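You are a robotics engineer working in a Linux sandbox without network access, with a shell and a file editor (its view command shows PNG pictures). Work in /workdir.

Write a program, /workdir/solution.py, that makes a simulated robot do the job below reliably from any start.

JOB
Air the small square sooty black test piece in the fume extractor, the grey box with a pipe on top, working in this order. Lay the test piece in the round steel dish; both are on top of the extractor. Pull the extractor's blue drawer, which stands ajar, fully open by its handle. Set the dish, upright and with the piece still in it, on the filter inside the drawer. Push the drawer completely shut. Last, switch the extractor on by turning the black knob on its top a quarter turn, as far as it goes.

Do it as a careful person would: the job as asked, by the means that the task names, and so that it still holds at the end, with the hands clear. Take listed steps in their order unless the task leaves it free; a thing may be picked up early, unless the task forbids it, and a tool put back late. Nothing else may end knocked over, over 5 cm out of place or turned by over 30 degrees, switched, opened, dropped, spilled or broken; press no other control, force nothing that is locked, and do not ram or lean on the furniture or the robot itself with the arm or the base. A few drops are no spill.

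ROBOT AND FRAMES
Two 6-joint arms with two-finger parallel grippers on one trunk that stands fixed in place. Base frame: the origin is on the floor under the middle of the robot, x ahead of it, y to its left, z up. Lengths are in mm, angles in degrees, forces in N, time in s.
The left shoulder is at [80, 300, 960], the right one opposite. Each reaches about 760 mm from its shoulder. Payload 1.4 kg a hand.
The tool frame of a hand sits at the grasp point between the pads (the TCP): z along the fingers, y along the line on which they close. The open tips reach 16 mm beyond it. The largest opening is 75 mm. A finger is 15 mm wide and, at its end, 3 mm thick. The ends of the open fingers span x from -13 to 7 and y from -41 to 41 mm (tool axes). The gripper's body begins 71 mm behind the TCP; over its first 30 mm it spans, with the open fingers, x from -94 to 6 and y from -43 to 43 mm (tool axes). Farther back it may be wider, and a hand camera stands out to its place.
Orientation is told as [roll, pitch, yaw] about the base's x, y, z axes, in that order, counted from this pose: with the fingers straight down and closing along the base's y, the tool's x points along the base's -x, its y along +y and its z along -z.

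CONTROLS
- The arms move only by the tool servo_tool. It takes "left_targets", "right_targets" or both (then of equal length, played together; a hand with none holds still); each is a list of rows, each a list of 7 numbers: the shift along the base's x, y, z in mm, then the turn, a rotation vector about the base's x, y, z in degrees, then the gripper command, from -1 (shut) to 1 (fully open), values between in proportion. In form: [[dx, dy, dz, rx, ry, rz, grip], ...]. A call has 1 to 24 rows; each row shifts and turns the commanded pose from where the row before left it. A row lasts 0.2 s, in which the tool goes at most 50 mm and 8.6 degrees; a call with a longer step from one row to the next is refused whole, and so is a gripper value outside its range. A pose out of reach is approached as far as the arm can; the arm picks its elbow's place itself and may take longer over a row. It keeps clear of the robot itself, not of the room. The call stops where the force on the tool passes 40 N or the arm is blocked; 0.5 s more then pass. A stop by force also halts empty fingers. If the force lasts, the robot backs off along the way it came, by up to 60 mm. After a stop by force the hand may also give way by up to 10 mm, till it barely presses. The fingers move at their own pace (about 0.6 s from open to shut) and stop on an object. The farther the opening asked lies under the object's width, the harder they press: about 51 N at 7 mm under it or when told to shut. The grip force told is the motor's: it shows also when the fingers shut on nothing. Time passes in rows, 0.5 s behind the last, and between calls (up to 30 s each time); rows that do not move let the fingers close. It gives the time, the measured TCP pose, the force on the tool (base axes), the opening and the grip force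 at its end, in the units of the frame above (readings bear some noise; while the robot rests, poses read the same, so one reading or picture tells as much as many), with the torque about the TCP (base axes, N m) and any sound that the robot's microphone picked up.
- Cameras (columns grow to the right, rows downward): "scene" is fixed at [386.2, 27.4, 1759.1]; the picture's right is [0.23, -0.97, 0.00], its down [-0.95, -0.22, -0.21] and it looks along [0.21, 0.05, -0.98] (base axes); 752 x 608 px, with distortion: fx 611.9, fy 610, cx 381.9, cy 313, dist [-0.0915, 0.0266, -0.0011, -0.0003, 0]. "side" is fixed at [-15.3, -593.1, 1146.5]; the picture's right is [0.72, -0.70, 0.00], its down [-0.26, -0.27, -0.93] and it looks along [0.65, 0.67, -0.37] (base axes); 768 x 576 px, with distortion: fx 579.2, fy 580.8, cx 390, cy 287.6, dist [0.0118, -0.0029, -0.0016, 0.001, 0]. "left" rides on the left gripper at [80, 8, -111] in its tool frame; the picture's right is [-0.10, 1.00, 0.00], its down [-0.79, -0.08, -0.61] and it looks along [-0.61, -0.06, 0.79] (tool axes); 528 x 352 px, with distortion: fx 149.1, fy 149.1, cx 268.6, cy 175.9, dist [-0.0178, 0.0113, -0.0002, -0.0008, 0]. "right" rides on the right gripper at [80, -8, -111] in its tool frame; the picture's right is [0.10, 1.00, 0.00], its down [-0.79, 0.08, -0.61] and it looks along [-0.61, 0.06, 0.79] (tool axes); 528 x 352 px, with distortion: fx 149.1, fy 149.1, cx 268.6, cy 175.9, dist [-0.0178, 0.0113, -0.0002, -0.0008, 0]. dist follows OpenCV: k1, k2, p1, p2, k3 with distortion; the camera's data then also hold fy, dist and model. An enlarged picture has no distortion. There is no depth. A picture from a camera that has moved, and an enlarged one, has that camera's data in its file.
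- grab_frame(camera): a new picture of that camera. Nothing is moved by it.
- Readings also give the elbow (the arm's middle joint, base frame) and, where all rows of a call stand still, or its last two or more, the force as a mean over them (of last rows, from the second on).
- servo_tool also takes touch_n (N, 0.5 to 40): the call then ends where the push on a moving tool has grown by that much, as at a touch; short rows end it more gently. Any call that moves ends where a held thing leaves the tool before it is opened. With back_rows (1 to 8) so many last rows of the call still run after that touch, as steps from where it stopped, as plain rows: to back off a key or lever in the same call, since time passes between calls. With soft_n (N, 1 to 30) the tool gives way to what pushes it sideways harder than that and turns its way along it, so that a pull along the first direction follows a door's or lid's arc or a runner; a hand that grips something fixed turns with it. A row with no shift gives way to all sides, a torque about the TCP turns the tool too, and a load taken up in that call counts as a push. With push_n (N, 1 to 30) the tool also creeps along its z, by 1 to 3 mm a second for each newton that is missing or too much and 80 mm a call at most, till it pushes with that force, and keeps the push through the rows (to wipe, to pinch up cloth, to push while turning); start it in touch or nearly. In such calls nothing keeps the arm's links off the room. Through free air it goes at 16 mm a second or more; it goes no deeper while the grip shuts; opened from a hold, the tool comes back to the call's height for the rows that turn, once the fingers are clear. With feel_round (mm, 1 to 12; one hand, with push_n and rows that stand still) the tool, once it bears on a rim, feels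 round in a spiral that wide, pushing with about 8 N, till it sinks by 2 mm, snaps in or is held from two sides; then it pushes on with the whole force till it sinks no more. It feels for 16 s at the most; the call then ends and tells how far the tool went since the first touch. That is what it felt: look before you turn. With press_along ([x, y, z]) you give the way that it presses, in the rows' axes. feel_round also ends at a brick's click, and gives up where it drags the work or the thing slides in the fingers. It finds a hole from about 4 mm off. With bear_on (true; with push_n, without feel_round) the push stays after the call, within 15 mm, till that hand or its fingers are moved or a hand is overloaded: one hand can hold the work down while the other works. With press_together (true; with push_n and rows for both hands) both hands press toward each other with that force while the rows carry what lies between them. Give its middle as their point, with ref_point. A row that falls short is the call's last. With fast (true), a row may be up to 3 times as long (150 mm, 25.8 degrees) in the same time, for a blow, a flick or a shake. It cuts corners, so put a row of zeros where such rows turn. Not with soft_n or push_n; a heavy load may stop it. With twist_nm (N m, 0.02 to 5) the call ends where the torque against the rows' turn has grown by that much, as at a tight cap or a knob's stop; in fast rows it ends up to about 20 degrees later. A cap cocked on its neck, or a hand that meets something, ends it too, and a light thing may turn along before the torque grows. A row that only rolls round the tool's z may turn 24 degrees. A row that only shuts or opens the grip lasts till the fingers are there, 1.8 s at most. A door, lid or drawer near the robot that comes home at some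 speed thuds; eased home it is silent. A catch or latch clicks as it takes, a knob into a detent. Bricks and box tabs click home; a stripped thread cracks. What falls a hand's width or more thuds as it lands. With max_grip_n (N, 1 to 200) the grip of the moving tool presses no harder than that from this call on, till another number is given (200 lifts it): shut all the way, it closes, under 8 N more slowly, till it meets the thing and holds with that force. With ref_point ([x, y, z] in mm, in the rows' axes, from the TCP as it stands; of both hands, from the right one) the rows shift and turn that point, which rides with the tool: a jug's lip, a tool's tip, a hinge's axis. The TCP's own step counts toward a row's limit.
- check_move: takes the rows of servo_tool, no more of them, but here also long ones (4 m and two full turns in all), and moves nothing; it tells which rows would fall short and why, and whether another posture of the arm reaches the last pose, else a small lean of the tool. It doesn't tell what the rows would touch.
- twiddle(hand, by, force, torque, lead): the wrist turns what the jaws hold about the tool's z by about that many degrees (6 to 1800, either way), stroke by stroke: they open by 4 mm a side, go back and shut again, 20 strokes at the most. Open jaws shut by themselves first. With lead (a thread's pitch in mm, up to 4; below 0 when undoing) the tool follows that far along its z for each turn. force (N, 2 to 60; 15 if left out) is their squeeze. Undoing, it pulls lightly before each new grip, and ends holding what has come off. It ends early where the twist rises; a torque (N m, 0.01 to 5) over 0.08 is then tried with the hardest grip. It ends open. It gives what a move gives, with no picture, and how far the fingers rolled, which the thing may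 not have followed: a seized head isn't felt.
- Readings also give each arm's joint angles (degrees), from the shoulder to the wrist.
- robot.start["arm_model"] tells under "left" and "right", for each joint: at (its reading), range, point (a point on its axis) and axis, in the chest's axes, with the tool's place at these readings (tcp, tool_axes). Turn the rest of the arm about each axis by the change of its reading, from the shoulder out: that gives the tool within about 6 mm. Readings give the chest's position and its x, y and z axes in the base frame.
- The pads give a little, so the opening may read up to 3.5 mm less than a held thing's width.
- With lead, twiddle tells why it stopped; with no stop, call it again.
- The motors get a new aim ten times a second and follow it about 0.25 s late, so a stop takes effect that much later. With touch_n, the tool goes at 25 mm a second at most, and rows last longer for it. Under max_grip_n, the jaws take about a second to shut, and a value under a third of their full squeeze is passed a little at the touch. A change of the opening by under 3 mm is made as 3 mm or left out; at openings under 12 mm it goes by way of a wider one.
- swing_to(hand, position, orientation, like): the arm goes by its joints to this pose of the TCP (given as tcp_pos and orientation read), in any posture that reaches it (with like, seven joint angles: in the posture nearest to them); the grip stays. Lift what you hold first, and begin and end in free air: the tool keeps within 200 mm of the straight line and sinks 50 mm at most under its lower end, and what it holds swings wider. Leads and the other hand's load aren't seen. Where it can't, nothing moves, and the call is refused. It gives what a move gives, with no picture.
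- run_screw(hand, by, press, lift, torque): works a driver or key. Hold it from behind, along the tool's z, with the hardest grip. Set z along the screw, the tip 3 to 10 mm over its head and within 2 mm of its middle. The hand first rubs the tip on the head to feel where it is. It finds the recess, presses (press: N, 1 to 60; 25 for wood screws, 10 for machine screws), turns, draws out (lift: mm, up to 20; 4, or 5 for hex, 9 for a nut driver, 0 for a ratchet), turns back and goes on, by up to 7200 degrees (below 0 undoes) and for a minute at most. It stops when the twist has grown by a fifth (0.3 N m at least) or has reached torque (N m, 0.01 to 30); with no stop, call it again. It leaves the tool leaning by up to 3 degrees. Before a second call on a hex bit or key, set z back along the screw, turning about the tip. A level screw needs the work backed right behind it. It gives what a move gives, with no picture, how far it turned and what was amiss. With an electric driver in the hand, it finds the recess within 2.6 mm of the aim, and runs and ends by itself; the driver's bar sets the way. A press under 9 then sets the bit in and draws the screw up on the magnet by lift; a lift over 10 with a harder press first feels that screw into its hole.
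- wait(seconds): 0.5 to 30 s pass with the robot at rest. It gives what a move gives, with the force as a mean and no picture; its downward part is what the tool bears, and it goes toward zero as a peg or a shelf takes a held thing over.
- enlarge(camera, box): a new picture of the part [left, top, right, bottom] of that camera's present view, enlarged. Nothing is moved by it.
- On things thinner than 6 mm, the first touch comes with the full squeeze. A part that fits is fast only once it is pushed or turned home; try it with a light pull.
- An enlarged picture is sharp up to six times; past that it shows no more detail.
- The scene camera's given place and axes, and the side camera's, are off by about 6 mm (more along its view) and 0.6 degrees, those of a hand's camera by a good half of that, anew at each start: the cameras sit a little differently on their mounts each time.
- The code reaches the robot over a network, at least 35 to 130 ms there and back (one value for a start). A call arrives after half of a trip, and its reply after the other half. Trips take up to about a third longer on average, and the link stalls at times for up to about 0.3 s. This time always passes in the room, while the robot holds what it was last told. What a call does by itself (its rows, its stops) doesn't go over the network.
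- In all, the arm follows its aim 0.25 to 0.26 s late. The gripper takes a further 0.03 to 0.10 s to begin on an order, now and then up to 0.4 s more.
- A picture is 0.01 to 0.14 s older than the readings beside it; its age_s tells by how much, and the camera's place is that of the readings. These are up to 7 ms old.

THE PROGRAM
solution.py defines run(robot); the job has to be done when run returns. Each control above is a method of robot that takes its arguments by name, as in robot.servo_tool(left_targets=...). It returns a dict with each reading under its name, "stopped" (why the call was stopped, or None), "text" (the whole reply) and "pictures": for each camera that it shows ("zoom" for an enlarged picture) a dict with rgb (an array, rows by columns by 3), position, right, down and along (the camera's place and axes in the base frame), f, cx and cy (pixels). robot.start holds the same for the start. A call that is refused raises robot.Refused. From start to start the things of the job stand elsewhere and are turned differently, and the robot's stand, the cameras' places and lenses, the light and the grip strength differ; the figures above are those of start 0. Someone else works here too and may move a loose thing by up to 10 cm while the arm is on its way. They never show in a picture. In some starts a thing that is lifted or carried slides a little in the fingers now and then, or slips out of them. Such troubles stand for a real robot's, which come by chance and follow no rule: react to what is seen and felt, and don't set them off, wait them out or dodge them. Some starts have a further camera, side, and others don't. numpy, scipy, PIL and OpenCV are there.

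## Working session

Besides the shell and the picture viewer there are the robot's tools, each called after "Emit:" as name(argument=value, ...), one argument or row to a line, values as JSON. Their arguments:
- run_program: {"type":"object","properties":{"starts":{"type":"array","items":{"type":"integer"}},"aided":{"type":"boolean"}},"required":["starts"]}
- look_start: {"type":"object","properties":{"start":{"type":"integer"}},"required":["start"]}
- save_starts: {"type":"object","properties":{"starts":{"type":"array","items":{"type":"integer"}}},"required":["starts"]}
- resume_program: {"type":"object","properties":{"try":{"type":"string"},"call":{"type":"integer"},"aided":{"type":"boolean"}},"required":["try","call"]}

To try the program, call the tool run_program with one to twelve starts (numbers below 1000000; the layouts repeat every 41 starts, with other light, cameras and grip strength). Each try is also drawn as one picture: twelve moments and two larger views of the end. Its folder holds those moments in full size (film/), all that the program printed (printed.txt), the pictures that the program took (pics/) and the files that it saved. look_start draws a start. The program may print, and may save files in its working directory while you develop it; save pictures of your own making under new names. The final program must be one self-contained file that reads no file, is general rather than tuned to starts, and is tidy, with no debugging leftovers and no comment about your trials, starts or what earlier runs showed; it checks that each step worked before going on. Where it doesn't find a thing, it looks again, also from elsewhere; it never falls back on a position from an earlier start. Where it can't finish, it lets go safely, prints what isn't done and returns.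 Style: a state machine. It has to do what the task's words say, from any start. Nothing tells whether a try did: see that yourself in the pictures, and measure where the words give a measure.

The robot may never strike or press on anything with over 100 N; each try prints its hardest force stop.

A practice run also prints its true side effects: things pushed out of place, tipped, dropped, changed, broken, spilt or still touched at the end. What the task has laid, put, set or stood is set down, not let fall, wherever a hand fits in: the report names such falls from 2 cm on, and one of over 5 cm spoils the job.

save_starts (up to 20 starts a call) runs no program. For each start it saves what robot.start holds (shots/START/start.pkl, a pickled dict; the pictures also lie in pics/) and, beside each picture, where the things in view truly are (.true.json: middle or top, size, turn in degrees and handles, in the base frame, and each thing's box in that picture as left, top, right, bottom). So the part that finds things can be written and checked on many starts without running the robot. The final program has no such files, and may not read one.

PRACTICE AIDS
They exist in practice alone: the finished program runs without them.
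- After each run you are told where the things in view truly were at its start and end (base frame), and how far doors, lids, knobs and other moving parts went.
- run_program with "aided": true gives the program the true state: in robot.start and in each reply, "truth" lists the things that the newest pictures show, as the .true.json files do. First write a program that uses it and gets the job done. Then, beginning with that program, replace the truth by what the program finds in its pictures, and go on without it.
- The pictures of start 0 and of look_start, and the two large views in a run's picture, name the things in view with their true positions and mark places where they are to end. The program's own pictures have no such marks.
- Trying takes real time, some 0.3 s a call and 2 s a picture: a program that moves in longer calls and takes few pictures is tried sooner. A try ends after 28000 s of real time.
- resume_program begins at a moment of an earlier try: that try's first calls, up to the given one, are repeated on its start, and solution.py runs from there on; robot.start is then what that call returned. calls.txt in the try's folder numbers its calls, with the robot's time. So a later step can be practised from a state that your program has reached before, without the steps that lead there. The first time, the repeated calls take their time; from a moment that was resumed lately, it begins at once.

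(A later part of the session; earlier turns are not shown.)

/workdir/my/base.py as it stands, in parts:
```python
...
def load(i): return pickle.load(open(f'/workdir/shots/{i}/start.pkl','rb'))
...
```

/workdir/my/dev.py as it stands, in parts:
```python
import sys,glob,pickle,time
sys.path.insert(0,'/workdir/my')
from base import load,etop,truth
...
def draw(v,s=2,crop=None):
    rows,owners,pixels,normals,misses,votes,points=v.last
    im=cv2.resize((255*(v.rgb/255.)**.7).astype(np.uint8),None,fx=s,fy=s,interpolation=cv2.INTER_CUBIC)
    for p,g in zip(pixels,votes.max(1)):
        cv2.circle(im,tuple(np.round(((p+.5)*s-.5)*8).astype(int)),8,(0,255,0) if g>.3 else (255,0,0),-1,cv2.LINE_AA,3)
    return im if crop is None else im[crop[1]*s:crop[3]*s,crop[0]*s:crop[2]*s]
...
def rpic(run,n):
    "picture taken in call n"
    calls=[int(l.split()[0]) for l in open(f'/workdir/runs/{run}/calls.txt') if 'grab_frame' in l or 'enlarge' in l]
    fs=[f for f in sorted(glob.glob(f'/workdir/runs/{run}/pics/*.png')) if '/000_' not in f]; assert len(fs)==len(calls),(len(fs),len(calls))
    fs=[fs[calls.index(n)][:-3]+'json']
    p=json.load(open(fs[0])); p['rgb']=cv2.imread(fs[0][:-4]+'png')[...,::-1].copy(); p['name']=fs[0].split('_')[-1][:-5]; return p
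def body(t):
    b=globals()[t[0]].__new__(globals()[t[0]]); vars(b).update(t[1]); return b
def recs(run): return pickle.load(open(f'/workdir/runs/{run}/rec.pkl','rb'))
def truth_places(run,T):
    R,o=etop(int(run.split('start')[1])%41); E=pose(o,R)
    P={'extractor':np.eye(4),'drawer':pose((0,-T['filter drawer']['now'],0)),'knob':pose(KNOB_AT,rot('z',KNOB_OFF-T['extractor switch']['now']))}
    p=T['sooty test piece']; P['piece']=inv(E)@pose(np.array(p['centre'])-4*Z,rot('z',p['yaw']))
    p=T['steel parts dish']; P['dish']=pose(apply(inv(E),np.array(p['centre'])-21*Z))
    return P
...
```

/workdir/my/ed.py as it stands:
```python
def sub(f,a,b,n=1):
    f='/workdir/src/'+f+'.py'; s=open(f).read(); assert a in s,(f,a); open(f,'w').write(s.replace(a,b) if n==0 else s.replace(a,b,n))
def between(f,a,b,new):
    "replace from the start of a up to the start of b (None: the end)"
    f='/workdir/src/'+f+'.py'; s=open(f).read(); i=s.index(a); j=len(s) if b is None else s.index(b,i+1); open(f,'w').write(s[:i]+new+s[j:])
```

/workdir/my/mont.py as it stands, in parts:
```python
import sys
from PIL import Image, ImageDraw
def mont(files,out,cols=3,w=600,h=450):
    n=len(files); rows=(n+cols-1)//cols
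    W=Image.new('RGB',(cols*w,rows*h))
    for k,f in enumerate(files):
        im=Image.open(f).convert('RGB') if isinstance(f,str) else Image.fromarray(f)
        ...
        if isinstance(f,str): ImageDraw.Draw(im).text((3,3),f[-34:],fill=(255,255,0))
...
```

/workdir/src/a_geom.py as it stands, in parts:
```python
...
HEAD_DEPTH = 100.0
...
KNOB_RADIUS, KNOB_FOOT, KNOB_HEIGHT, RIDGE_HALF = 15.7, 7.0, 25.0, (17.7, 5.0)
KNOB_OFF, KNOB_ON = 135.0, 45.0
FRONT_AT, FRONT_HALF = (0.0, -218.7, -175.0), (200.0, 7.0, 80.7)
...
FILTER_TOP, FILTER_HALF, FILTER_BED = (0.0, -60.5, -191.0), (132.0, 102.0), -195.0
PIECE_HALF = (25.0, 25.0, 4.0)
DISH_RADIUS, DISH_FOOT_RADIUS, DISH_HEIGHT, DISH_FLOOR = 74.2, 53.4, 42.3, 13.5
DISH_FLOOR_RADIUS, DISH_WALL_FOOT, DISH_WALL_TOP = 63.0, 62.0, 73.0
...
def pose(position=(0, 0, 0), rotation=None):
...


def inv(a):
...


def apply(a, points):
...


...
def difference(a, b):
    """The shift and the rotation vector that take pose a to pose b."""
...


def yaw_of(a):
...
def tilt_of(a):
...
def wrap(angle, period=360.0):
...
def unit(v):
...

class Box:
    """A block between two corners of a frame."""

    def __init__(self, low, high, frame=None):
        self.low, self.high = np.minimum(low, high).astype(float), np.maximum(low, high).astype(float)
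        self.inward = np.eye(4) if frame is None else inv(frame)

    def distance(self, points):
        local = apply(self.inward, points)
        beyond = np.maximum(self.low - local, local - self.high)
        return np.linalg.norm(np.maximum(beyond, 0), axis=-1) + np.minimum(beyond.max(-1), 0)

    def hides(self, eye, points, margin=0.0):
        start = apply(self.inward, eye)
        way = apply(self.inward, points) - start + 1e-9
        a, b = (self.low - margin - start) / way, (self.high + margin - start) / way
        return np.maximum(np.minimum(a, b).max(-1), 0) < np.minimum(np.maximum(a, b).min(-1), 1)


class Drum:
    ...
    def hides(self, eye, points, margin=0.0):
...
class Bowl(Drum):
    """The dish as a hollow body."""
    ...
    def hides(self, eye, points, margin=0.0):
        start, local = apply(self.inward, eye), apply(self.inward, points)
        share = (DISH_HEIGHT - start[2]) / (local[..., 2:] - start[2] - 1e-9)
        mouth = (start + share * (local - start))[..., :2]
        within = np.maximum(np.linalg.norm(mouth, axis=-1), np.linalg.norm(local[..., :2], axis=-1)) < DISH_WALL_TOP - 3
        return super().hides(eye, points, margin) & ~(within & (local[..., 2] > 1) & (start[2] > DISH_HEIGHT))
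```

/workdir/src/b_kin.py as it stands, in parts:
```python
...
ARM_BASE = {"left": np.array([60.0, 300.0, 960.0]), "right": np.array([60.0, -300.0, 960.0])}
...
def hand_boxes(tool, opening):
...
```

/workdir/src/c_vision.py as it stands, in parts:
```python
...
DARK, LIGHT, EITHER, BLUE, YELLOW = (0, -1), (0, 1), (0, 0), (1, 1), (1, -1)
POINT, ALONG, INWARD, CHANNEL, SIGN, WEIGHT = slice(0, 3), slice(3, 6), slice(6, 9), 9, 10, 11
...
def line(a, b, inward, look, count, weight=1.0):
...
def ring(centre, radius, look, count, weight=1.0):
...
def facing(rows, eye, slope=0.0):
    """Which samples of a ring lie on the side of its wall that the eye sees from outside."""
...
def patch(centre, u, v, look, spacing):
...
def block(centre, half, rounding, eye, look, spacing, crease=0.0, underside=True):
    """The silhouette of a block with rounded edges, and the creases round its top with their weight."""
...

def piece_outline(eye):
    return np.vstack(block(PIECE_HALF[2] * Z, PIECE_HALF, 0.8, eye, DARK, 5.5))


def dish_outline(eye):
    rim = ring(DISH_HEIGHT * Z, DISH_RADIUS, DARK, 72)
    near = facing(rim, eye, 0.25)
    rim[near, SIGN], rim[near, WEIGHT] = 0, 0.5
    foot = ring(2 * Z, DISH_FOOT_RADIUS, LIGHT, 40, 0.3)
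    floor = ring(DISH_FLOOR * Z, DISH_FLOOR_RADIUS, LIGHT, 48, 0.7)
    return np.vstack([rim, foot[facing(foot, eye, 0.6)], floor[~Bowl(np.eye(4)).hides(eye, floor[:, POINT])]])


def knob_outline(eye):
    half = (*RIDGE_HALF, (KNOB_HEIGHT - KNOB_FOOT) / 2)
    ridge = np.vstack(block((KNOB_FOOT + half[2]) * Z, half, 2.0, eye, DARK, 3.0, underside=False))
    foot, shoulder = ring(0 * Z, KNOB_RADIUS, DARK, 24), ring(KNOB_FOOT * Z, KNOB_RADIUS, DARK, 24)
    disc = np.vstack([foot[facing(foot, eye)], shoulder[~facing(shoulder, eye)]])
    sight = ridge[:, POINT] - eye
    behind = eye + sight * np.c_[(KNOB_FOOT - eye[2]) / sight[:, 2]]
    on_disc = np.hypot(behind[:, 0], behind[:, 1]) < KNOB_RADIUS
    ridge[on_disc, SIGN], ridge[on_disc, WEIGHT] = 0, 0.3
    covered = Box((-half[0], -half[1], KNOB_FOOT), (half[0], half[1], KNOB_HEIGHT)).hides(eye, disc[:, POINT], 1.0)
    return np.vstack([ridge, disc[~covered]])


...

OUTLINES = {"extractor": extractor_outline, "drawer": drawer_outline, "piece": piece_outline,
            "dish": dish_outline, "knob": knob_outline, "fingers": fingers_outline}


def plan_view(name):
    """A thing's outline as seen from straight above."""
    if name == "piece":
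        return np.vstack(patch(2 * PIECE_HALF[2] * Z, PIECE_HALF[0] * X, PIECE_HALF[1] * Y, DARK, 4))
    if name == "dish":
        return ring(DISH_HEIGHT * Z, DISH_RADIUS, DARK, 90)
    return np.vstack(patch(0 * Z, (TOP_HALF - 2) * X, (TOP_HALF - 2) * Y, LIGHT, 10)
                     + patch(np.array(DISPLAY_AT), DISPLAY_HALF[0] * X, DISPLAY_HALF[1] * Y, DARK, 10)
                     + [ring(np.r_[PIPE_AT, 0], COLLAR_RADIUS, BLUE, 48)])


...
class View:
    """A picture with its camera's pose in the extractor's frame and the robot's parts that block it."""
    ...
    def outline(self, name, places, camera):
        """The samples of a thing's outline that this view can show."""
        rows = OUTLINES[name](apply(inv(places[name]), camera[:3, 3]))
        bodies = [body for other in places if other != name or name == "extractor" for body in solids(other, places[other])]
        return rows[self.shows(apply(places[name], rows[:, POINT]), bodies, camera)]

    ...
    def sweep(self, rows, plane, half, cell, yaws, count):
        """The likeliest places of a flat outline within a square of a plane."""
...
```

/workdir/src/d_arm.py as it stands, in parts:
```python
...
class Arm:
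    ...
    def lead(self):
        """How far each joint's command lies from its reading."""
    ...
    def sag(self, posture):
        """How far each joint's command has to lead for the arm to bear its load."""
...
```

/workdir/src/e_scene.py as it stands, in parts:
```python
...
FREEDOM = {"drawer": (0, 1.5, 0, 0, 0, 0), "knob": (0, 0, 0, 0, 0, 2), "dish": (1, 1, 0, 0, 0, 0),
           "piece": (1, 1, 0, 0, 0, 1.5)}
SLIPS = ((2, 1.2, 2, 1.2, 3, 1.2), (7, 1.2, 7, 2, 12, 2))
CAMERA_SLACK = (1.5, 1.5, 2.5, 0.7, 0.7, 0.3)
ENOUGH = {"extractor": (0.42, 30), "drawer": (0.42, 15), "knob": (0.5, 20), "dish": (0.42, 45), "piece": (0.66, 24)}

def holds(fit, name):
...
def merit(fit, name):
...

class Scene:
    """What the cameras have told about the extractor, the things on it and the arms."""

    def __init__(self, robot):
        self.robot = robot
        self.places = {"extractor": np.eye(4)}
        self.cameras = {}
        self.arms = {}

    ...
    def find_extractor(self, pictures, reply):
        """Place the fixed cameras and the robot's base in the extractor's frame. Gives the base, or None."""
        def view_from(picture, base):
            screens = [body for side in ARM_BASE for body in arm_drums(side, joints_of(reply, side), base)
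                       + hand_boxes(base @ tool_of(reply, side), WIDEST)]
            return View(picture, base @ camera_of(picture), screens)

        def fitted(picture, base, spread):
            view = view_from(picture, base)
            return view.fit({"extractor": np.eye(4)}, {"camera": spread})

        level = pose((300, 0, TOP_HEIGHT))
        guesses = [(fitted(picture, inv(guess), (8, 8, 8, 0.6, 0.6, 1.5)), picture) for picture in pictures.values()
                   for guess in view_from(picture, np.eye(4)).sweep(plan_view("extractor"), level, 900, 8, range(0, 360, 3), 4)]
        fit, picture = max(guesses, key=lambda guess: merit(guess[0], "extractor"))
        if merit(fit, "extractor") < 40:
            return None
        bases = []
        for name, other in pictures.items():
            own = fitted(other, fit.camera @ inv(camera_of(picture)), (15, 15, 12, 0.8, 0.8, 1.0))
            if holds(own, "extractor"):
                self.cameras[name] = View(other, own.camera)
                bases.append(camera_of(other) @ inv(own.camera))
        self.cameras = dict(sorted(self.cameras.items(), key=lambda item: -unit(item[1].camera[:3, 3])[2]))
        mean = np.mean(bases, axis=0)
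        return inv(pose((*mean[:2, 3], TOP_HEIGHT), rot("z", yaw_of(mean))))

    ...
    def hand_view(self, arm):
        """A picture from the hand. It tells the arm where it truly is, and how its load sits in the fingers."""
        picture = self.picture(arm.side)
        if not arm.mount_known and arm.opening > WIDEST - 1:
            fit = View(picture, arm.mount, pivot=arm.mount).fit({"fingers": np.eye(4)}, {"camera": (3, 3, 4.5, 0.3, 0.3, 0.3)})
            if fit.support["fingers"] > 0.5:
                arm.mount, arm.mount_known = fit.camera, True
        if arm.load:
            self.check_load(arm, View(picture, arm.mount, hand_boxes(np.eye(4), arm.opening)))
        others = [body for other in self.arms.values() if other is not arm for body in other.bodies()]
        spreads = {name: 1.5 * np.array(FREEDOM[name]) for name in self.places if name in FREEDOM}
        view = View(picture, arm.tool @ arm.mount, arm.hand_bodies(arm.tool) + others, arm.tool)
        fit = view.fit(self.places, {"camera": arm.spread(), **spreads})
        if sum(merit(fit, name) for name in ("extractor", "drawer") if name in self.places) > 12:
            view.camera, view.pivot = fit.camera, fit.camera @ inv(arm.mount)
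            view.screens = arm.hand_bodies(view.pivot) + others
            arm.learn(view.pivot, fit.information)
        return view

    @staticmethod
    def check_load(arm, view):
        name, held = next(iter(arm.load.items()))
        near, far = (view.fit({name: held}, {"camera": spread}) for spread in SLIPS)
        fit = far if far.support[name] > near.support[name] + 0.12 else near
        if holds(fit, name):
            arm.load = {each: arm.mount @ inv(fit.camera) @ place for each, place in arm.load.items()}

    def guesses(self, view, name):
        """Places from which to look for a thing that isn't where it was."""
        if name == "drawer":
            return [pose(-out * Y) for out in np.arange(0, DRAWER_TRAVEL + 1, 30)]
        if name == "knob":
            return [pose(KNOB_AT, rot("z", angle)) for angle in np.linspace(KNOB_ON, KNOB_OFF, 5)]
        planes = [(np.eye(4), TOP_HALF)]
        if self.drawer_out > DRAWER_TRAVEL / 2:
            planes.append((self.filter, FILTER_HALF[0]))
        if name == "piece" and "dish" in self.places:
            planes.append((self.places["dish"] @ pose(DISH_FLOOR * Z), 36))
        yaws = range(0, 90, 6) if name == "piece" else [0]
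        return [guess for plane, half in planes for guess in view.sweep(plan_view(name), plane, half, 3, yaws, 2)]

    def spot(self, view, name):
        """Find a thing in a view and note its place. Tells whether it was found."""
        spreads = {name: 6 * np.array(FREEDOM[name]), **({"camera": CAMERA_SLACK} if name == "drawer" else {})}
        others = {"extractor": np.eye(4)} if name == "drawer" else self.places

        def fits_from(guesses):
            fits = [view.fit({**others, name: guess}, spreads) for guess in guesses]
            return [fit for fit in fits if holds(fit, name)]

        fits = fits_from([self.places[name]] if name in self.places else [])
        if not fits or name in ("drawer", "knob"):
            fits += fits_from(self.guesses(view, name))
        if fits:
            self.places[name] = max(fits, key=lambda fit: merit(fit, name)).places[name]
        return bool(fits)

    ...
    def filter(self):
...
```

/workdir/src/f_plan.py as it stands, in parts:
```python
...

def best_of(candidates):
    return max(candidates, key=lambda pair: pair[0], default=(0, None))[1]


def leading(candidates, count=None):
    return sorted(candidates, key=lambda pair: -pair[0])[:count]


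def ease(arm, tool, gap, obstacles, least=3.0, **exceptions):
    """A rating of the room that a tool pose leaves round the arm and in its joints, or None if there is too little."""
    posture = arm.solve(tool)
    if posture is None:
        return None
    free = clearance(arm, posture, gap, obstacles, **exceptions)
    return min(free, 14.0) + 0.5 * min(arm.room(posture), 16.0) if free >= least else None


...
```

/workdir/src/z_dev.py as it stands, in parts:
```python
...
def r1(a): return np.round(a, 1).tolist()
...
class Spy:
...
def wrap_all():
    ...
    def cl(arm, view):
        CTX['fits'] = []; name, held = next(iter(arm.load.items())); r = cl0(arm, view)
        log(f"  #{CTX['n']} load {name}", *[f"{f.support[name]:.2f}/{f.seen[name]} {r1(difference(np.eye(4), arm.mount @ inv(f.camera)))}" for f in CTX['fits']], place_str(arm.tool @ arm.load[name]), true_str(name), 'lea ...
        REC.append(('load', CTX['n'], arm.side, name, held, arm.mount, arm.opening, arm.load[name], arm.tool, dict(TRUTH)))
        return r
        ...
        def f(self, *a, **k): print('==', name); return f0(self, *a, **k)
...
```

View /tmp/a.png

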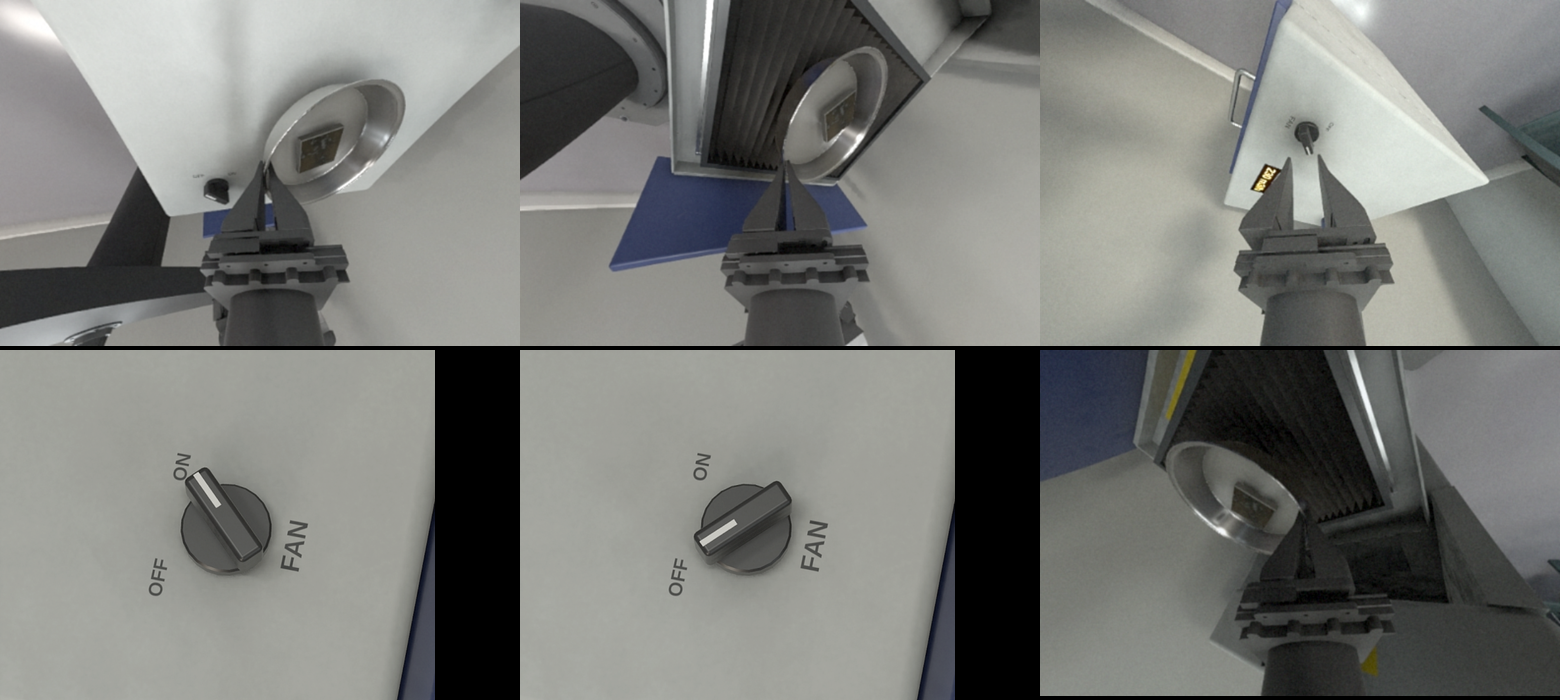

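```bash
cd /workdir/my && cat > /tmp/e.py <<'E'
import sys; sys.path.insert(0,'/workdir/my')
from ed import *
between('c_vision','def dish_outline','def knob_outline','''def rim_of(place, count):
    """The dish's rim, which is darker than the extractor's top and lighter than the filter."""
    if place[2, 3] > -HEAD_DEPTH:
        return ring(DISH_HEIGHT * Z, DISH_RADIUS, DARK, count)
    return ring(DISH_HEIGHT * Z, DISH_RADIUS + 1, LIGHT, count)


def dish_outline(eye, place):
    rim = rim_of(place, 72)
    near = facing(rim, eye, 0.25)
    rim[near, SIGN], rim[near, WEIGHT] = 0, 0.5
    foot = ring(2 * Z, DISH_FOOT_RADIUS, LIGHT, 40, 0.3)
    floor = ring(DISH_FLOOR * Z, DISH_FLOOR_RADIUS, LIGHT, 48, 0.7)
    return np.vstack([rim, foot[facing(foot, eye, 0.6)], floor[~Bowl(np.eye(4)).hides(eye, floor[:, POINT])]])


''')
sub('c_vision','''    return np.vstack([ridge, disc[~covered]])''','''    pointer = patch(np.array(POINTER_AT), POINTER_HALF[0] * X, POINTER_HALF[1] * Y, LIGHT, 3)
    return np.vstack([ridge, disc[~covered], *pointer[2:]])''')
sub('a_geom','KNOB_OFF, KNOB_ON','POINTER_AT, POINTER_HALF = (9.5, 0.0, 25.0), (6.5, 1.5)\nKNOB_OFF, KNOB_ON')
between('c_vision','OUTLINES = {','    if name == "piece":','''OUTLINES = {"extractor": extractor_outline, "drawer": drawer_outline, "piece": piece_outline,
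            "knob": knob_outline, "fingers": fingers_outline}


def plan_view(name, plane):
    """A thing's outline on a plane as seen from straight above."""
''')
sub('c_vision','return ring(DISH_HEIGHT * Z, DISH_RADIUS, DARK, 90)','return rim_of(plane, 90)')
sub('c_vision','''        rows = OUTLINES[name](apply(inv(places[name]), camera[:3, 3]))
''','''        eye = apply(inv(places[name]), camera[:3, 3])
        rows = dish_outline(eye, places[name]) if name == "dish" else OUTLINES[name](eye)
''')
sub('e_scene','plan_view("extractor"), level','plan_view("extractor", level), level')
sub('e_scene','view.sweep(plan_view(name), plane','view.sweep(plan_view(name, plane), plane')
sub('e_scene','''        spreads = {name: 6 * np.array(FREEDOM[name]), **({"camera": CAMERA_SLACK} if name == "drawer" else {})}
        others = {"extractor": np.eye(4)} if name == "drawer" else self.places
''','''        built_in = name in ("drawer", "knob")
        spreads = {name: 6 * np.array(FREEDOM[name]), **({"camera": CAMERA_SLACK} if built_in else {})}
        others = {"extractor": np.eye(4)} if built_in else self.places
''')
sub('e_scene','if not fits or name in ("drawer", "knob"):','if not fits or built_in:')
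E
python3 /tmp/e.py; cat > s1.py <<'E'
# s1.py name run... : redo recorded spots
from dev import *
name=sys.argv[1]
for run in sys.argv[2:]:
    run,*rng=run.split(':'); lo,hi=map(int,rng) if rng else (0,9999)
    for r in recs(run):
        if r[0]=='spot' and r[2]==name and lo<=r[1]<=hi:
            p=rpic(run,r[1]); v=View(p,r[3],[body(b) for b in r[4]],r[3] if p['name'] in ARM_BASE else None); sc=Scene(None); sc.places=dict(r[5]); F=[]
            f0=v.fit; v.fit=lambda *a:(F.append(f0(*a)),F[-1])[1]
            ok=sc.spot(v,name); T=truth_places(run,r[-1])[name]; F.sort(key=lambda f:-merit(f,name))
            d=lambda f:np.r_[f.places[name][:3,3]-T[:3,3],0 if name=='dish' else wrap(yaw_of(f.places[name])-yaw_of(T),90 if name=='piece' else 360)]
            bad=[f for f in F if np.linalg.norm(d(f)-d(F[0]))>10]
            print(run,r[1],p['name'],ok,f"{F[0].support[name]:.2f}/{F[0].seen[name]}",d(F[0]),*[f"| {f.support[name]:.2f}/{f.seen[name]}" for f in bad[:1]])
E
python3 s1.py knob 014_start22 014_start30; python3 s1.py dish 014_start3:87:98 014_start4:99:120 014_start22:90:100 014_start30:130:140 011_start6:150:160
```

```text
014_start22 124 zoom True 0.81/58 [0.  0.  0.  0.5] | 0.36/60
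014_start22 125 zoom True 0.81/58 [0.  0.  0.  0.5] | 0.35/59
014_start22 126 left False 0.00/0 [  0.   0.   0. -90.] | 0.00/0
014_start22 127 right False 0.00/0 [  0.   0.   0. -90.] | 0.00/0
014_start22 129 left True 0.79/56 [ 0.  0.  0. -2.] | 0.49/52
014_start22 132 left True 0.78/56 [ 0.   0.   0.  -2.5] | 0.45/60
014_start22 134 left True 0.82/60 [0. 0. 0. 1.] | 0.48/57
014_start22 136 left True 0.84/69 [0.  0.  0.  1.7] | 0.59/41
014_start22 157 left True 0.81/58 [ 0.   0.   0.  -0.3] | 0.36/48
014_start22 159 zoom True 0.78/59 [0.  0.  0.  0.4] | 0.37/60
014_start22 160 zoom True 0.79/59 [0.  0.  0.  0.4] | 0.37/60
014_start22 161 left False 0.00/0 [0.  0.  0.  3.3] | 0.00/0
014_start22 162 right False 0.00/0 [0.  0.  0.  3.3] | 0.00/0
014_start22 164 left True 0.70/59 [ 0.   0.   0.  -4.9] | 0.48/45
014_start30 158 zoom True 0.83/58 [ 0.   0.   0.  -0.4] | 0.32/58
014_start30 161 left True 0.81/57 [0.  0.  0.  1.1] | 0.46/60
014_start30 163 left True 0.85/56 [ 0.   0.   0.  -1.1] | 0.47/53
014_start30 183 left True 0.87/55 [0.  0.  0.  0.4] | 0.42/42
014_start30 185 zoom True 0.78/58 [ 0.   0.   0.  -0.2] | 0.46/58
014_start3 87 zoom True 0.64/120 [-0.9 -3.3  0.   0. ]
014_start3 88 zoom True 0.65/120 [-1.  -3.3  0.   0. ]
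014_start3 89 left True 0.77/107 [-1.2 -1.7  0.   0. ]
014_start3 90 right False 0.37/72 [-96.  386.7 195.    0. ] | 0.36/72
014_start3 93 left True 0.81/96 [-0.  -1.2  0.   0. ]
014_start3 95 left True 0.81/114 [-0.3 -1.   0.   0. ]
014_start3 97 left True 0.78/109 [-0. -1.  0.  0.]
014_start4 99 zoom True 0.56/120 [-1.5 -4.3  0.   0. ]
014_start4 100 zoom True 0.79/86 [-0.1 -1.6  0.   0. ]
014_start4 103 zoom True 0.57/120 [-1.5 -4.3  0.   0. ]
014_start4 104 zoom True 0.81/108 [-0.2 -1.5  0.   0. ]
014_start4 105 left True 0.74/107 [-1.5  0.4  0.   0. ]
014_start4 106 right True 0.59/99 [-0.5  0.9  0.   0. ]
014_start4 108 left True 0.81/88 [ 0.1 -0.9  0.   0. ]
014_start4 110 left True 0.68/93 [-0.4  0.5  0.   0. ]
014_start4 112 left True 0.79/110 [-0.1  0.   0.   0. ]
014_start4 116 right True 0.84/69 [0.  0.2 0.  0. ]
014_start4 118 right True 0.68/90 [ 0.3 -3.1  0.   0. ]
014_start4 120 right True 0.74/83 [-0.1 -1.7  0.   0. ]
014_start22 96 zoom True 0.61/120 [-2.9 -4.7  0.   0. ]
014_start30 136 zoom True 0.82/113 [ 0.2 -0.7  0.   0. ]
014_start30 137 zoom True 0.71/120 [-0.2 -0.6  0.   0. ]
011_start6 155 zoom True 0.81/120 [-0.7 -0.6  0.   0. ]
```

```bash
cd /workdir/my && cat > /tmp/e.py <<'E'
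import sys; sys.path.insert(0,'/workdir/my')
from ed import *
sub('e_scene','"knob": (0.5, 20)','"knob": (0.62, 25)')
sub('e_scene','self.check_load(arm, View(picture, arm.mount, hand_boxes(np.eye(4), arm.opening)))','self.check_load(arm, View(picture, arm.tool @ arm.mount, hand_boxes(arm.tool, arm.opening), arm.tool))')
between('e_scene','    def check_load','    def guesses','''    def check_load(arm, view):
        """Note how far the load has slid in the fingers."""
        (name, held), tool = next(iter(arm.load.items())), arm.tool
        fits = [(view.fit({name: tool @ pose(slide * Z) @ held}, {"camera": spread}), doubt) for slide, spread, doubt in SLIDES]
        fit = best_of((fit.support[name] - doubt, fit) for fit, doubt in fits if holds(fit, name))
        if fit:
            moved = arm.mount @ inv(fit.camera) @ fit.places[name] @ inv(held)
            arm.load = {each: moved @ place for each, place in arm.load.items()}

''')
sub('e_scene','SLIPS = ((2, 1.2, 2, 1.2, 3, 1.2), (7, 1.2, 7, 2, 12, 2))','SLIDES = ((0, (2, 1.2, 2, 1.2, 3, 1.2), 0.0), (0, (7, 1.2, 7, 3, 12, 2), 0.1), (14, (7, 2, 7, 7, 12, 2), 0.15))')
between('f_plan','def best_of','def ease','')
sub('a_geom','class Box:','''def best_of(candidates):
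    """The choice with the highest rating among (rating, choice) pairs, or None."""
    return max(candidates, key=lambda pair: pair[0], default=(0, None))[1]


def leading(candidates, count=None):
    return sorted(candidates, key=lambda pair: -pair[0])[:count]


class Box:''')
sub('z_dev','''{r1(difference(np.eye(4), arm.mount @ inv(f.camera)))}" for f in CTX['fits']],''','''" for f in CTX['fits']], r1(difference(np.eye(4), arm.load[name] @ inv(held))),''')
sub('z_dev',", 'lead', r1(arm.lead() - arm.play), r1(arm.sag(arm.posture)))",")")
E
python3 /tmp/e.py; cat > l1.py <<'E'
# l1.py name run... : redo recorded load checks
from dev import *
from types import SimpleNamespace as NS
name=sys.argv[1]; ims=[]
for run in sys.argv[2:]:
    run,*rng=run.split(':'); lo,hi=map(int,rng) if rng else (0,9999)
    for r in recs(run):
        if r[0]=='load' and r[3]==name and lo<=r[1]<=hi:
            _,n,side,_,held,mount,op,after,tool,T=r; a=NS(load={name:held},tool=tool,mount=mount)
            v=View(rpic(run,n),tool@mount,hand_boxes(tool,op),tool); F=[]; L=[]
            f0=v.fit; v.fit=lambda *a:(F.append(f0(*a)),L.append(getattr(v,'last',None)),F[-1])[2]
            Scene.check_load(a,v); P=tool@a.load[name]; t=T['steel parts dish' if name=='dish' else 'sooty test piece']; h=21 if name=='dish' else 4
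            print(run,n,*[f"{f.support[name]:.2f}/{f.seen[name]}" for f in F],difference(np.eye(4),a.load[name]@inv(held)),'err',apply(P,h*Z)-truth_places(run,T)[name][:3,3]-h*Z,f"tilt {tilt_of(P):.0f}/{t['tilt']}")
            v.last=L[int(np.argmax([f.support[name]-s[2] for f,s in zip(F,SLIDES)]))]
            if v.last: ims.append(draw(v,3,(130,40,430,240)))
mont(ims[:9],'/tmp/a.png',3,520,350)
E
python3 l1.py dish 014_start3 014_start4 014_start22 014_start30 011_start6 011_start22 011_start30; python3 l1.py piece 014_start3 014_start4 014_start22 014_start30 011_start6 011_start22
```

```text
014_start3 72 0.53/78 0.54/77 0.54/78 [ 0.1 -0.2 -1.1 -1.9  1.4  0.4] err [-3.  -0.2  2.2] tilt 4/4
014_start3 75 0.56/79 0.56/79 0.54/77 [-0.8 -1.6  1.2 -0.6  0.3 -0.2] err [ 7.3 -5.   5.1] tilt 3/4
014_start3 77 0.50/77 0.50/77 0.52/77 [ 0.3 -3.   0.1  0.7 -2.5  0.6] err [ 1.5 -3.8 -0.8] tilt 3/2
014_start4 75 0.65/81 0.65/81 0.65/81 [-3.5  1.2  0.   2.   0.1  1.1] err [3.1 0.7 1.1] tilt 4/5
014_start4 78 0.09/79 0.44/84 0.81/88 [15.7 -2.3 17.7 14.8  2.7 -1.7] err [ 4.4 -0.4  1.8] tilt 16/17
014_start4 80 0.18/82 0.76/87 0.76/87 [14.  -1.5 17.7  5.   3.1 -1.5] err [-0.1  1.5 -2.6] tilt 5/5
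014_start22 80 0.68/78 0.68/78 0.68/78 [-0.9  0.7 -1.4  2.3  0.7 -0.1] err [1.6 0.3 2.3] tilt 3/4
014_start22 83 0.79/78 0.80/77 0.80/77 [-0.6  1.   2.   0.1  0.3  0.3] err [-0.1  0.3 -2.4] tilt 1/1
014_start22 85 0.85/77 0.85/77 0.85/77 [ 0.2  1.3 -2.9 -0.9 -0.8 -0.3] err [-0.5  2.6 -0.8] tilt 2/2
014_start30 121 0.60/80 0.62/80 0.62/81 [-0.8  2.3  0.1  1.3  0.5 -0.1] err [1.8 1.  1.3] tilt 3/5
014_start30 124 0.61/81 0.61/81 0.61/81 [-0.7  1.1  0.2  0.6  0.4  0.1] err [ 1.8 -0.8  0.1] tilt 1/2
014_start30 126 0.63/81 0.62/81 0.58/81 [-0.3  1.   0.   0.5  0.2 -0.1] err [ 1.1 -1.7 -1.4] tilt 0/1
011_start6 139 0.55/78 0.57/79 0.58/79 [-1.4 -0.6  5.7 -3.6  8.4 -0.8] err [-5.9 -3.2  4.3] tilt 10/9
011_start6 142 0.48/79 0.49/79 0.49/79 [-0.1 -0.4  4.7 -4.   2.5  0.7] err [-3.9  0.1  6.6] tilt 6/6
011_start6 144 0.51/81 0.51/81 0.51/81 [ 1.  -1.8 -2.9  1.  -1.   1.2] err [ 0.8 -3.2  1.1] tilt 1/2
011_start22 81 0.66/79 0.67/80 0.67/80 [-3.7  1.  -1.   2.1  1.   1.2] err [0.5 1.  2.4] tilt 3/4
011_start22 84 0.78/79 0.79/80 0.79/80 [-0.6  1.1  1.8  0.3  0.3  0.2] err [ 2.  -1.2 -0.2] tilt 1/1
011_start22 86 0.57/79 0.49/78 0.57/80 [ 1.2  2.3 -1.6 -1.  -1.3 -0.9] err [ 1.9  1.2 -1.4] tilt 1/1
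014_start3 20 0.62/26 0.89/24 0.96/20 [-0.8 -0.5 -6.8 -0.2 12.1 -0.1] err [-5.  -1.1  9. ] tilt 12/0
014_start3 22 0.79/26 0.79/26 0.85/23 [ 0.4 -0.1 -0.8 -0.1  0.1  0.3] err [-5.1 -6.3  7.6] tilt 0/12
014_start4 25 0.59/26 0.86/22 0.95/20 [0. 0. 0. 0. 0. 0.] err [1.9 1.  1.9] tilt 1/1
014_start4 27 0.70/26 0.88/22 0.92/20 [ 1.4 -1.1  0.   0.1  0.9  0.6] err [ 3.3 -4.6  0.6] tilt 1/1
014_start22 23 0.67/26 0.83/24 0.96/20 [-5.1  0.4 -4.3  0.6 11.5 -0.1] err [-2.  -0.4  6.8] tilt 12/0
014_start22 25 0.83/24 0.86/26 0.95/20 [-0.   0.2 -0.2  0.   0.2  0.1] err [-2.  -2.3  4. ] tilt 1/12
014_start30 54 0.66/22 0.68/22 0.64/22 [ 0. -0.  0.  0.  0.  0.] err [1.5 0.4 1.8] tilt 0/0
014_start30 56 0.58/22 0.50/22 0.70/21 [ 0. -0.  0.  0.  0.  0.] err [1.4 0.  1. ] tilt 9/9
011_start6 93 0.03/21 0.31/20 0.04/26 [0. 0. 0. 0. 0. 0.] err [-0.3 -1.3  1.7] tilt 1/1
011_start6 95 0.78/32 0.80/34 0.80/34 [ 4.   0.6 -0.4  0.2  1.4  0.1] err [-1.9  0.6  2.7] tilt 26/27
011_start22 23 0.63/28 0.95/22 0.96/20 [ 0. -0. -0.  0.  0.  0.] err [1.3 0.7 2.4] tilt 1/1
011_start22 25 0.74/24 0.78/24 0.78/24 [-2.2 -0.3  1.8 -0.5 -0.2  0.3] err [ 4.7  0.9 -1.7] tilt 0/0
```

```bash
cd /workdir/my && python3 - <<'E'
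from dev import *
ims=[]
for run,n in (('014_start3',20),('014_start3',22),('014_start4',25),('014_start22',23),('014_start30',56),('011_start6',95)):
    r=[r for r in recs(run) if r[0]=='load' and r[1]==n][0]; _,n,side,_,held,mount,op,after,tool,T=r
    if (run,n)==('014_start3',22): held=h0
    h0=held
    v=View(rpic(run,n),tool@mount,hand_boxes(tool,op),tool); v.fit({'piece':tool@held},{'camera':(.3,)*6})
    ims.append(draw(v,5,(215,130,320,200)))
mont(ims,'/tmp/a.png',3,520,350)
E
```

```text
(no output)
```

View /tmp/a.png

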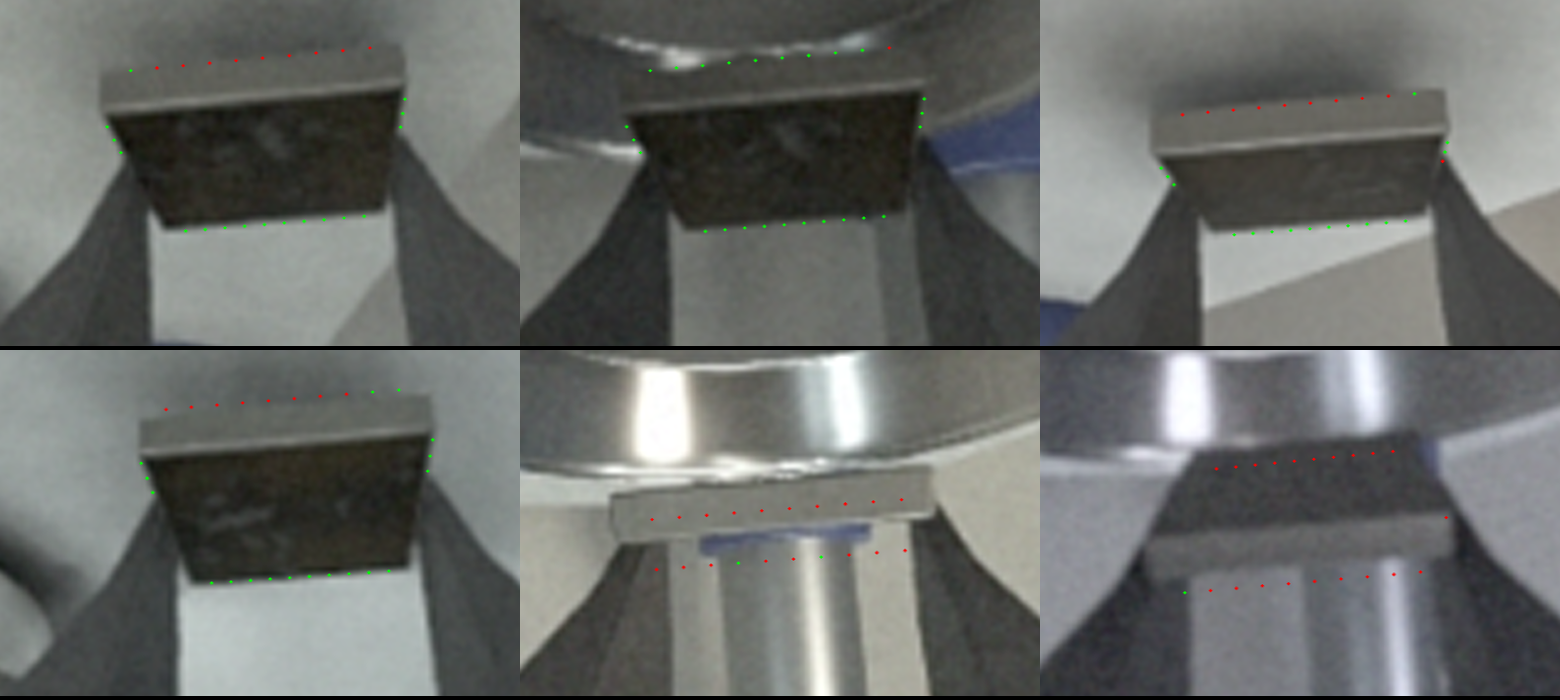

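```bash
cd /workdir/my && cat > /tmp/e.py <<'E'
import sys; sys.path.insert(0,'/workdir/my')
from ed import *
between('c_vision','def piece_outline','def rim_of','''def piece_outline(eye):
    """Only the piece's top is sooty; its sides may be lighter or darker than what lies behind them."""
    sides, top = np.vstack(block(PIECE_HALF[2] * Z, PIECE_HALF, 0.8, eye, EITHER, 4.0)), 2 * PIECE_HALF[2] * Z
    if unit(eye - top)[2] < 0.1:
        return sides
    sides[:, WEIGHT] = 0.35
    return np.vstack([sides[sides[:, 2] < top[2] - 1.5], *patch(top, SOOT_HALF * X, SOOT_HALF * Y, DARK, 5.5)])


''')
sub('a_geom','PIECE_HALF = (25.0, 25.0, 4.0)','PIECE_HALF, SOOT_HALF = (25.0, 25.0, 4.0), 24.7')
sub('c_vision','return np.vstack(patch(2 * PIECE_HALF[2] * Z, PIECE_HALF[0] * X, PIECE_HALF[1] * Y, DARK, 4))','return np.vstack(patch(2 * PIECE_HALF[2] * Z, SOOT_HALF * X, SOOT_HALF * Y, DARK, 4))')
E
python3 /tmp/e.py; python3 l1.py piece 014_start3 014_start4 014_start22 014_start30 011_start6 011_start22;  python3 s1.py piece 014_start3 014_start22 014_start30 011_start6:70:160
```

```text
014_start3 20 0.87/45 0.87/45 0.87/45 [ 0.3 -0.   0.7 -0.1  1.4  0.1] err [-0.3  0.5  2. ] tilt 2/0
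014_start3 22 0.52/44 0.84/45 0.85/45 [ -1.4   0.4   8.9  -0.5 -11.3   0.3] err [ 3.1 -2.3  0.9] tilt 11/12
014_start4 25 0.88/45 0.88/44 0.89/44 [ 1.3  0.1  0.1 -0.3  0.9 -0. ] err [1.  0.3 1. ] tilt 1/1
014_start4 27 0.81/45 0.81/44 0.83/43 [ 1.  -0.6  0.5  0.4  1.2  0.2] err [ 3.6 -4.   0.5] tilt 2/1
014_start22 23 0.85/43 0.86/43 0.86/43 [-1.9  0.3  0.1  0.2  1.5 -0.3] err [-0.6 -0.5  1.6] tilt 2/0
014_start22 25 0.59/42 0.84/43 0.85/43 [  1.2  -0.3   6.7  -0.2 -10.3   0.1] err [ 2.  -0.6 -1.6] tilt 9/12
014_start30 54 0.80/36 0.85/38 0.86/46 [ 5.  -0.8  1.2  0.1 -1.1 -0.4] err [-0.  -0.6 -2.9] tilt 1/0
014_start30 56 0.74/36 0.75/38 0.70/39 [ 5.6 -0.5  0.2  0.1 -1.2 -0.1] err [-1.3 -2.3 -3.2] tilt 8/9
011_start6 93 0.03/30 0.32/24 0.10/36 [0. 0. 0. 0. 0. 0.] err [-0.3 -1.3  1.7] tilt 1/1
011_start6 95 0.79/45 0.79/46 0.76/49 [ 3.8  0.5  0.   0.1  1.5 -0. ] err [-1.5  0.8  2.7] tilt 27/27
011_start22 23 0.86/43 0.88/43 0.88/43 [-2.1 -0.   1.4 -0.   1.9  0. ] err [1.3 2.7 1.9] tilt 2/1
011_start22 25 0.75/43 0.76/43 0.78/42 [-2.5 -0.3  1.7 -0.5  0.9  0.3] err [ 4.5  0.9 -1.4] tilt 1/0
014_start3 8 zoom True 0.69/72 [-1.1  1.3  0.  -0.6] | 0.46/72
014_start3 10 left True 0.73/59 [ 0.1  0.1  0.  -0.2]
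014_start3 12 left True 0.75/59 [ 0.6 -0.5  0.  -0. ]
014_start3 36 zoom True 0.69/72 [ 0.3  0.  -0.5 -0.3]
014_start3 62 zoom True 0.68/72 [-0.9 -0.  -0.5 -0.7]
014_start22 8 zoom True 0.70/72 [-1.2  1.6  0.  -0.6] | 0.40/62
014_start22 10 left True 0.76/59 [-0.  -0.4  0.  -0. ]
014_start22 12 left False 0.63/72 [-0.5  0.5  0.  -0.6] | 0.26/43
014_start22 14 left True 0.84/59 [-1.8  0.8  0.   0.1]
014_start22 16 left True 0.80/59 [-0.9  0.6  0.   0.2]
014_start22 39 zoom True 0.71/72 [-0.6  0.5 -0.5 -0.3]
014_start22 69 zoom True 0.71/72 [-1.5  0.1 -0.5 -0.1]
014_start22 97 zoom True 0.81/72 [-2.5 -4.8 -0.5 -0.2]
014_start30 9 zoom True 0.68/72 [ 1.   0.1  0.  -0.1] | 0.32/72
014_start30 11 left True 0.87/59 [-0.2 -0.4  0.  -0. ]
014_start30 13 left True 0.67/32 [6.5 2.8 0.  2.4]
014_start30 14 zoom False 0.91/20 [ 0.5 -0.5  0.   0.3] | 0.39/72
014_start30 15 zoom True 0.73/55 [0.7 0.3 0.  0.4]
014_start30 34 zoom True 0.83/31 [0.4 0.9 0.  0.2]
014_start30 35 zoom True 0.67/62 [ 0.4  1.8  0.  -0.3]
014_start30 37 left False 0.54/29 [-54.3 -10.    0.    1.9] | 0.50/14
014_start30 38 zoom False 0.40/72 [ 145.6 -257.2    0.    -8.9] | 0.32/72
014_start30 39 zoom True 0.72/57 [ 0.3  2.   0.  -0.3]
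014_start30 41 left True 0.86/59 [ 1.3  0.8  0.  -0.1]
014_start30 66 zoom True 0.67/72 [ 1.5  0.5 -0.5 -0.1]
014_start30 108 zoom True 0.73/72 [ 1.7  0.8 -0.5  0. ]
014_start30 138 zoom True 0.61/72 [ 0.6  0.4 -0.5  1.7] | 0.57/72
011_start6 76 zoom True 0.68/72 [0.8 1.  0.  0.3] | 0.32/60
011_start6 79 left True 0.82/72 [-0.4 -0.7  0.   0.4]
011_start6 81 left False 0.52/16 [ -60.7 -100.4    0.    38.7] | 0.00/0
011_start6 82 zoom True 0.76/53 [1.  0.7 0.  1.3]
011_start6 104 zoom True 0.68/59 [ 0.9 -0.6 -0.5 -0.7]
011_start6 126 zoom True 0.69/59 [ 0.8 -0.6 -0.5 -0.7]
011_start6 156 zoom True 0.93/59 [-0.3 -0.5 -0.5 -0.6] | 0.89/46
```

```bash
cd /workdir/my && cat > /tmp/e.py <<'E'
import sys; sys.path.insert(0,'/workdir/my')
from ed import *
between('c_vision','def piece_outline','def rim_of','''def piece_outline(eye):
    """Only the piece's top is sooty; its sides may be lighter or darker than what lies behind them."""
    height = 2 * PIECE_HALF[2]
    if unit(eye - height * Z)[2] < 0.1:
        return np.vstack(block(PIECE_HALF[2] * Z, PIECE_HALF, 0.8, eye, EITHER, 4.0))
    edges = []
    for out in (X, Y, -X, -Y):
        foot, along = SOOT_HALF * out, SOOT_HALF * np.cross(Z, out)
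        shown = height * (unit(eye - foot) @ out)
        top = foot + (0.75 if 0 < shown < 4 else 1) * height * Z
        edges.append(line(top - along, top + along, -out, DARK, 10))
        if shown >= 4:
            edges.append(line(foot - along, foot + along, Z, EITHER, 5, 0.6))
    return np.vstack(edges)


''')
sub('a_geom','(local[..., 2] > 1)','(local[..., 2] > DISH_FLOOR - 2)')
sub('e_scene','return [fit for fit in fits if holds(fit, name)]','return [fit for fit in fits if holds(fit, name) and (built_in or steepness(fit, name) > GRAZING)]')
sub('e_scene','class Scene:','''def steepness(fit, name):
    return unit(fit.camera[:3, 3] - fit.places[name][:3, 3])[2]


class Scene:''')
sub('e_scene','ENOUGH = ','GRAZING = 0.25\nENOUGH = ')
E
python3 /tmp/e.py; python3 l1.py piece 014_start3 014_start4 014_start22 014_start30 | cut -c1-130;  python3 s1.py piece 014_start3 014_start4:1:70 014_start22 014_start30 011_start6:70:160
```

```text
014_start3 20 0.90/31 0.90/31 0.90/31 [ 0.1 -0.1  0.9 -0.1  1.4  0.1] err [-0.   0.5  1.9] tilt 2/0
014_start3 22 0.53/31 0.90/31 0.90/31 [ -1.6   0.3   9.2  -0.6 -11.3   0.3] err [ 3.5 -2.2  0.8] tilt 11/12
014_start4 25 0.88/31 0.88/30 0.88/30 [ 1.1  0.2  0.3 -0.2  0.9  0. ] err [1.1 0.5 0.9] tilt 1/1
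014_start4 27 0.80/31 0.83/30 0.85/29 [ 0.9 -0.9  0.6  0.2  1.2  0.1] err [ 3.9 -4.2  0.4] tilt 2/1
014_start22 23 0.88/29 0.89/29 0.89/29 [-2.   0.2  0.2  0.2  1.5 -0.3] err [-0.5 -0.5  1.5] tilt 2/0
014_start22 25 0.52/28 0.88/29 0.88/29 [  1.2  -0.2   6.8  -0.1 -10.2   0. ] err [ 2.  -0.5 -1.6] tilt 9/12
014_start30 54 0.80/36 0.85/38 0.86/46 [ 5.  -0.8  1.2  0.1 -1.1 -0.4] err [-0.  -0.6 -2.9] tilt 1/0
014_start30 56 0.74/36 0.75/38 0.70/39 [ 5.6 -0.5  0.2  0.1 -1.2 -0.1] err [-1.3 -2.3 -3.2] tilt 8/9
014_start3 8 zoom True 0.71/40 [-0.8 -0.2  0.  -0.5] | 0.44/40
014_start3 10 left True 0.73/45 [ 0.1  0.1  0.  -0.2]
014_start3 12 left True 0.76/45 [ 0.7 -0.5  0.   0.1]
014_start3 36 zoom True 0.67/40 [-0.7 -0.6 -0.5  0.1]
014_start3 62 zoom True 0.75/40 [-0.9 -0.2 -0.5 -1. ]
014_start4 9 zoom True 0.67/40 [-0.6  0.   0.  -0.2] | 0.69/26
014_start4 11 left True 0.77/45 [0.8 1.  0.  0.1]
014_start4 13 left True 0.73/45 [ 0.2  0.3  0.  -0.4] | 0.41/14
014_start4 15 left True 0.81/45 [ 0.5  0.3  0.  -0. ]
014_start4 17 left True 0.86/45 [ 2.  -0.3  0.   0. ]
014_start4 38 zoom True 0.66/40 [-0.8 -0.6 -0.5 -0.2] | 0.68/26
014_start4 61 zoom True 0.76/40 [-0.9 -0.1 -0.5 -0.3]
014_start22 8 zoom False 0.64/40 [-1.2  0.1  0.  -0.4] | 0.38/27
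014_start22 10 left True 0.75/45 [ 0.  -0.4  0.  -0. ]
014_start22 12 left True 0.72/40 [-2.6  1.2  0.  -0.8] | 0.28/21
014_start22 14 left True 0.85/45 [-1.7  0.8  0.   0.2]
014_start22 16 left True 0.81/45 [-0.8  0.6  0.   0.2]
014_start22 39 zoom True 0.67/40 [-0.4  0.7 -0.5 -0.4]
014_start22 69 zoom True 0.72/40 [-1.5  0.1 -0.5 -0.3]
014_start22 97 zoom True 0.86/40 [-2.5 -4.8 -0.5 -0.3]
014_start30 9 zoom False 0.52/40 [-0.3 -1.5  0.  -0.1] | 0.44/40
014_start30 11 left True 0.88/45 [ 0.  -0.4  0.   0. ]
014_start30 13 left False 0.58/58 [  7.2 -24.8   0.   23.5] | 0.55/58
014_start30 14 zoom False 0.90/16 [ 0.5 -0.6  0.  -0. ] | 0.45/40
014_start30 15 zoom True 0.70/33 [0.9 0.4 0.  0.5]
014_start30 34 zoom False 0.83/23 [ 0.5  0.3  0.  -1.2] | 0.45/40
014_start30 35 zoom True 0.67/39 [ 0.6  1.8  0.  -0.4]
014_start30 37 left False 0.54/29 [-54.3 -10.    0.    1.9] | 0.50/14
014_start30 38 zoom False 0.45/40 [ 145.5 -257.3    0.    -8.8] | 0.44/40
014_start30 39 zoom True 0.73/30 [ 0.5  2.2  0.  -0.7]
014_start30 41 left True 0.89/45 [ 1.5  0.8  0.  -0.1]
014_start30 66 zoom True 0.66/40 [ 0.3 -0.3 -0.5 -0.3]
014_start30 108 zoom True 0.74/40 [ 0.5 -0.2 -0.5 -0.1]
014_start30 138 zoom True 0.66/40 [ 0.6  0.3 -0.5  2. ]
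011_start6 76 zoom False 0.66/40 [ 1.2 -1.   0.   0.3] | 0.33/27
011_start6 79 left True 0.84/45 [-0.1 -0.5  0.   0.5]
011_start6 81 left False 0.52/16 [ -60.7 -100.4    0.    38.7] | 0.00/0
011_start6 82 zoom True 0.73/30 [ 1.2 -0.5  0.  -0.2]
011_start6 104 zoom True 0.76/40 [ 1.  -0.8 -0.5 -0.7]
011_start6 126 zoom True 0.77/40 [ 0.9 -0.7 -0.5 -0.6]
011_start6 156 zoom True 0.96/40 [-0.2 -0.5 -0.5 -0.5] | 0.62/40
```

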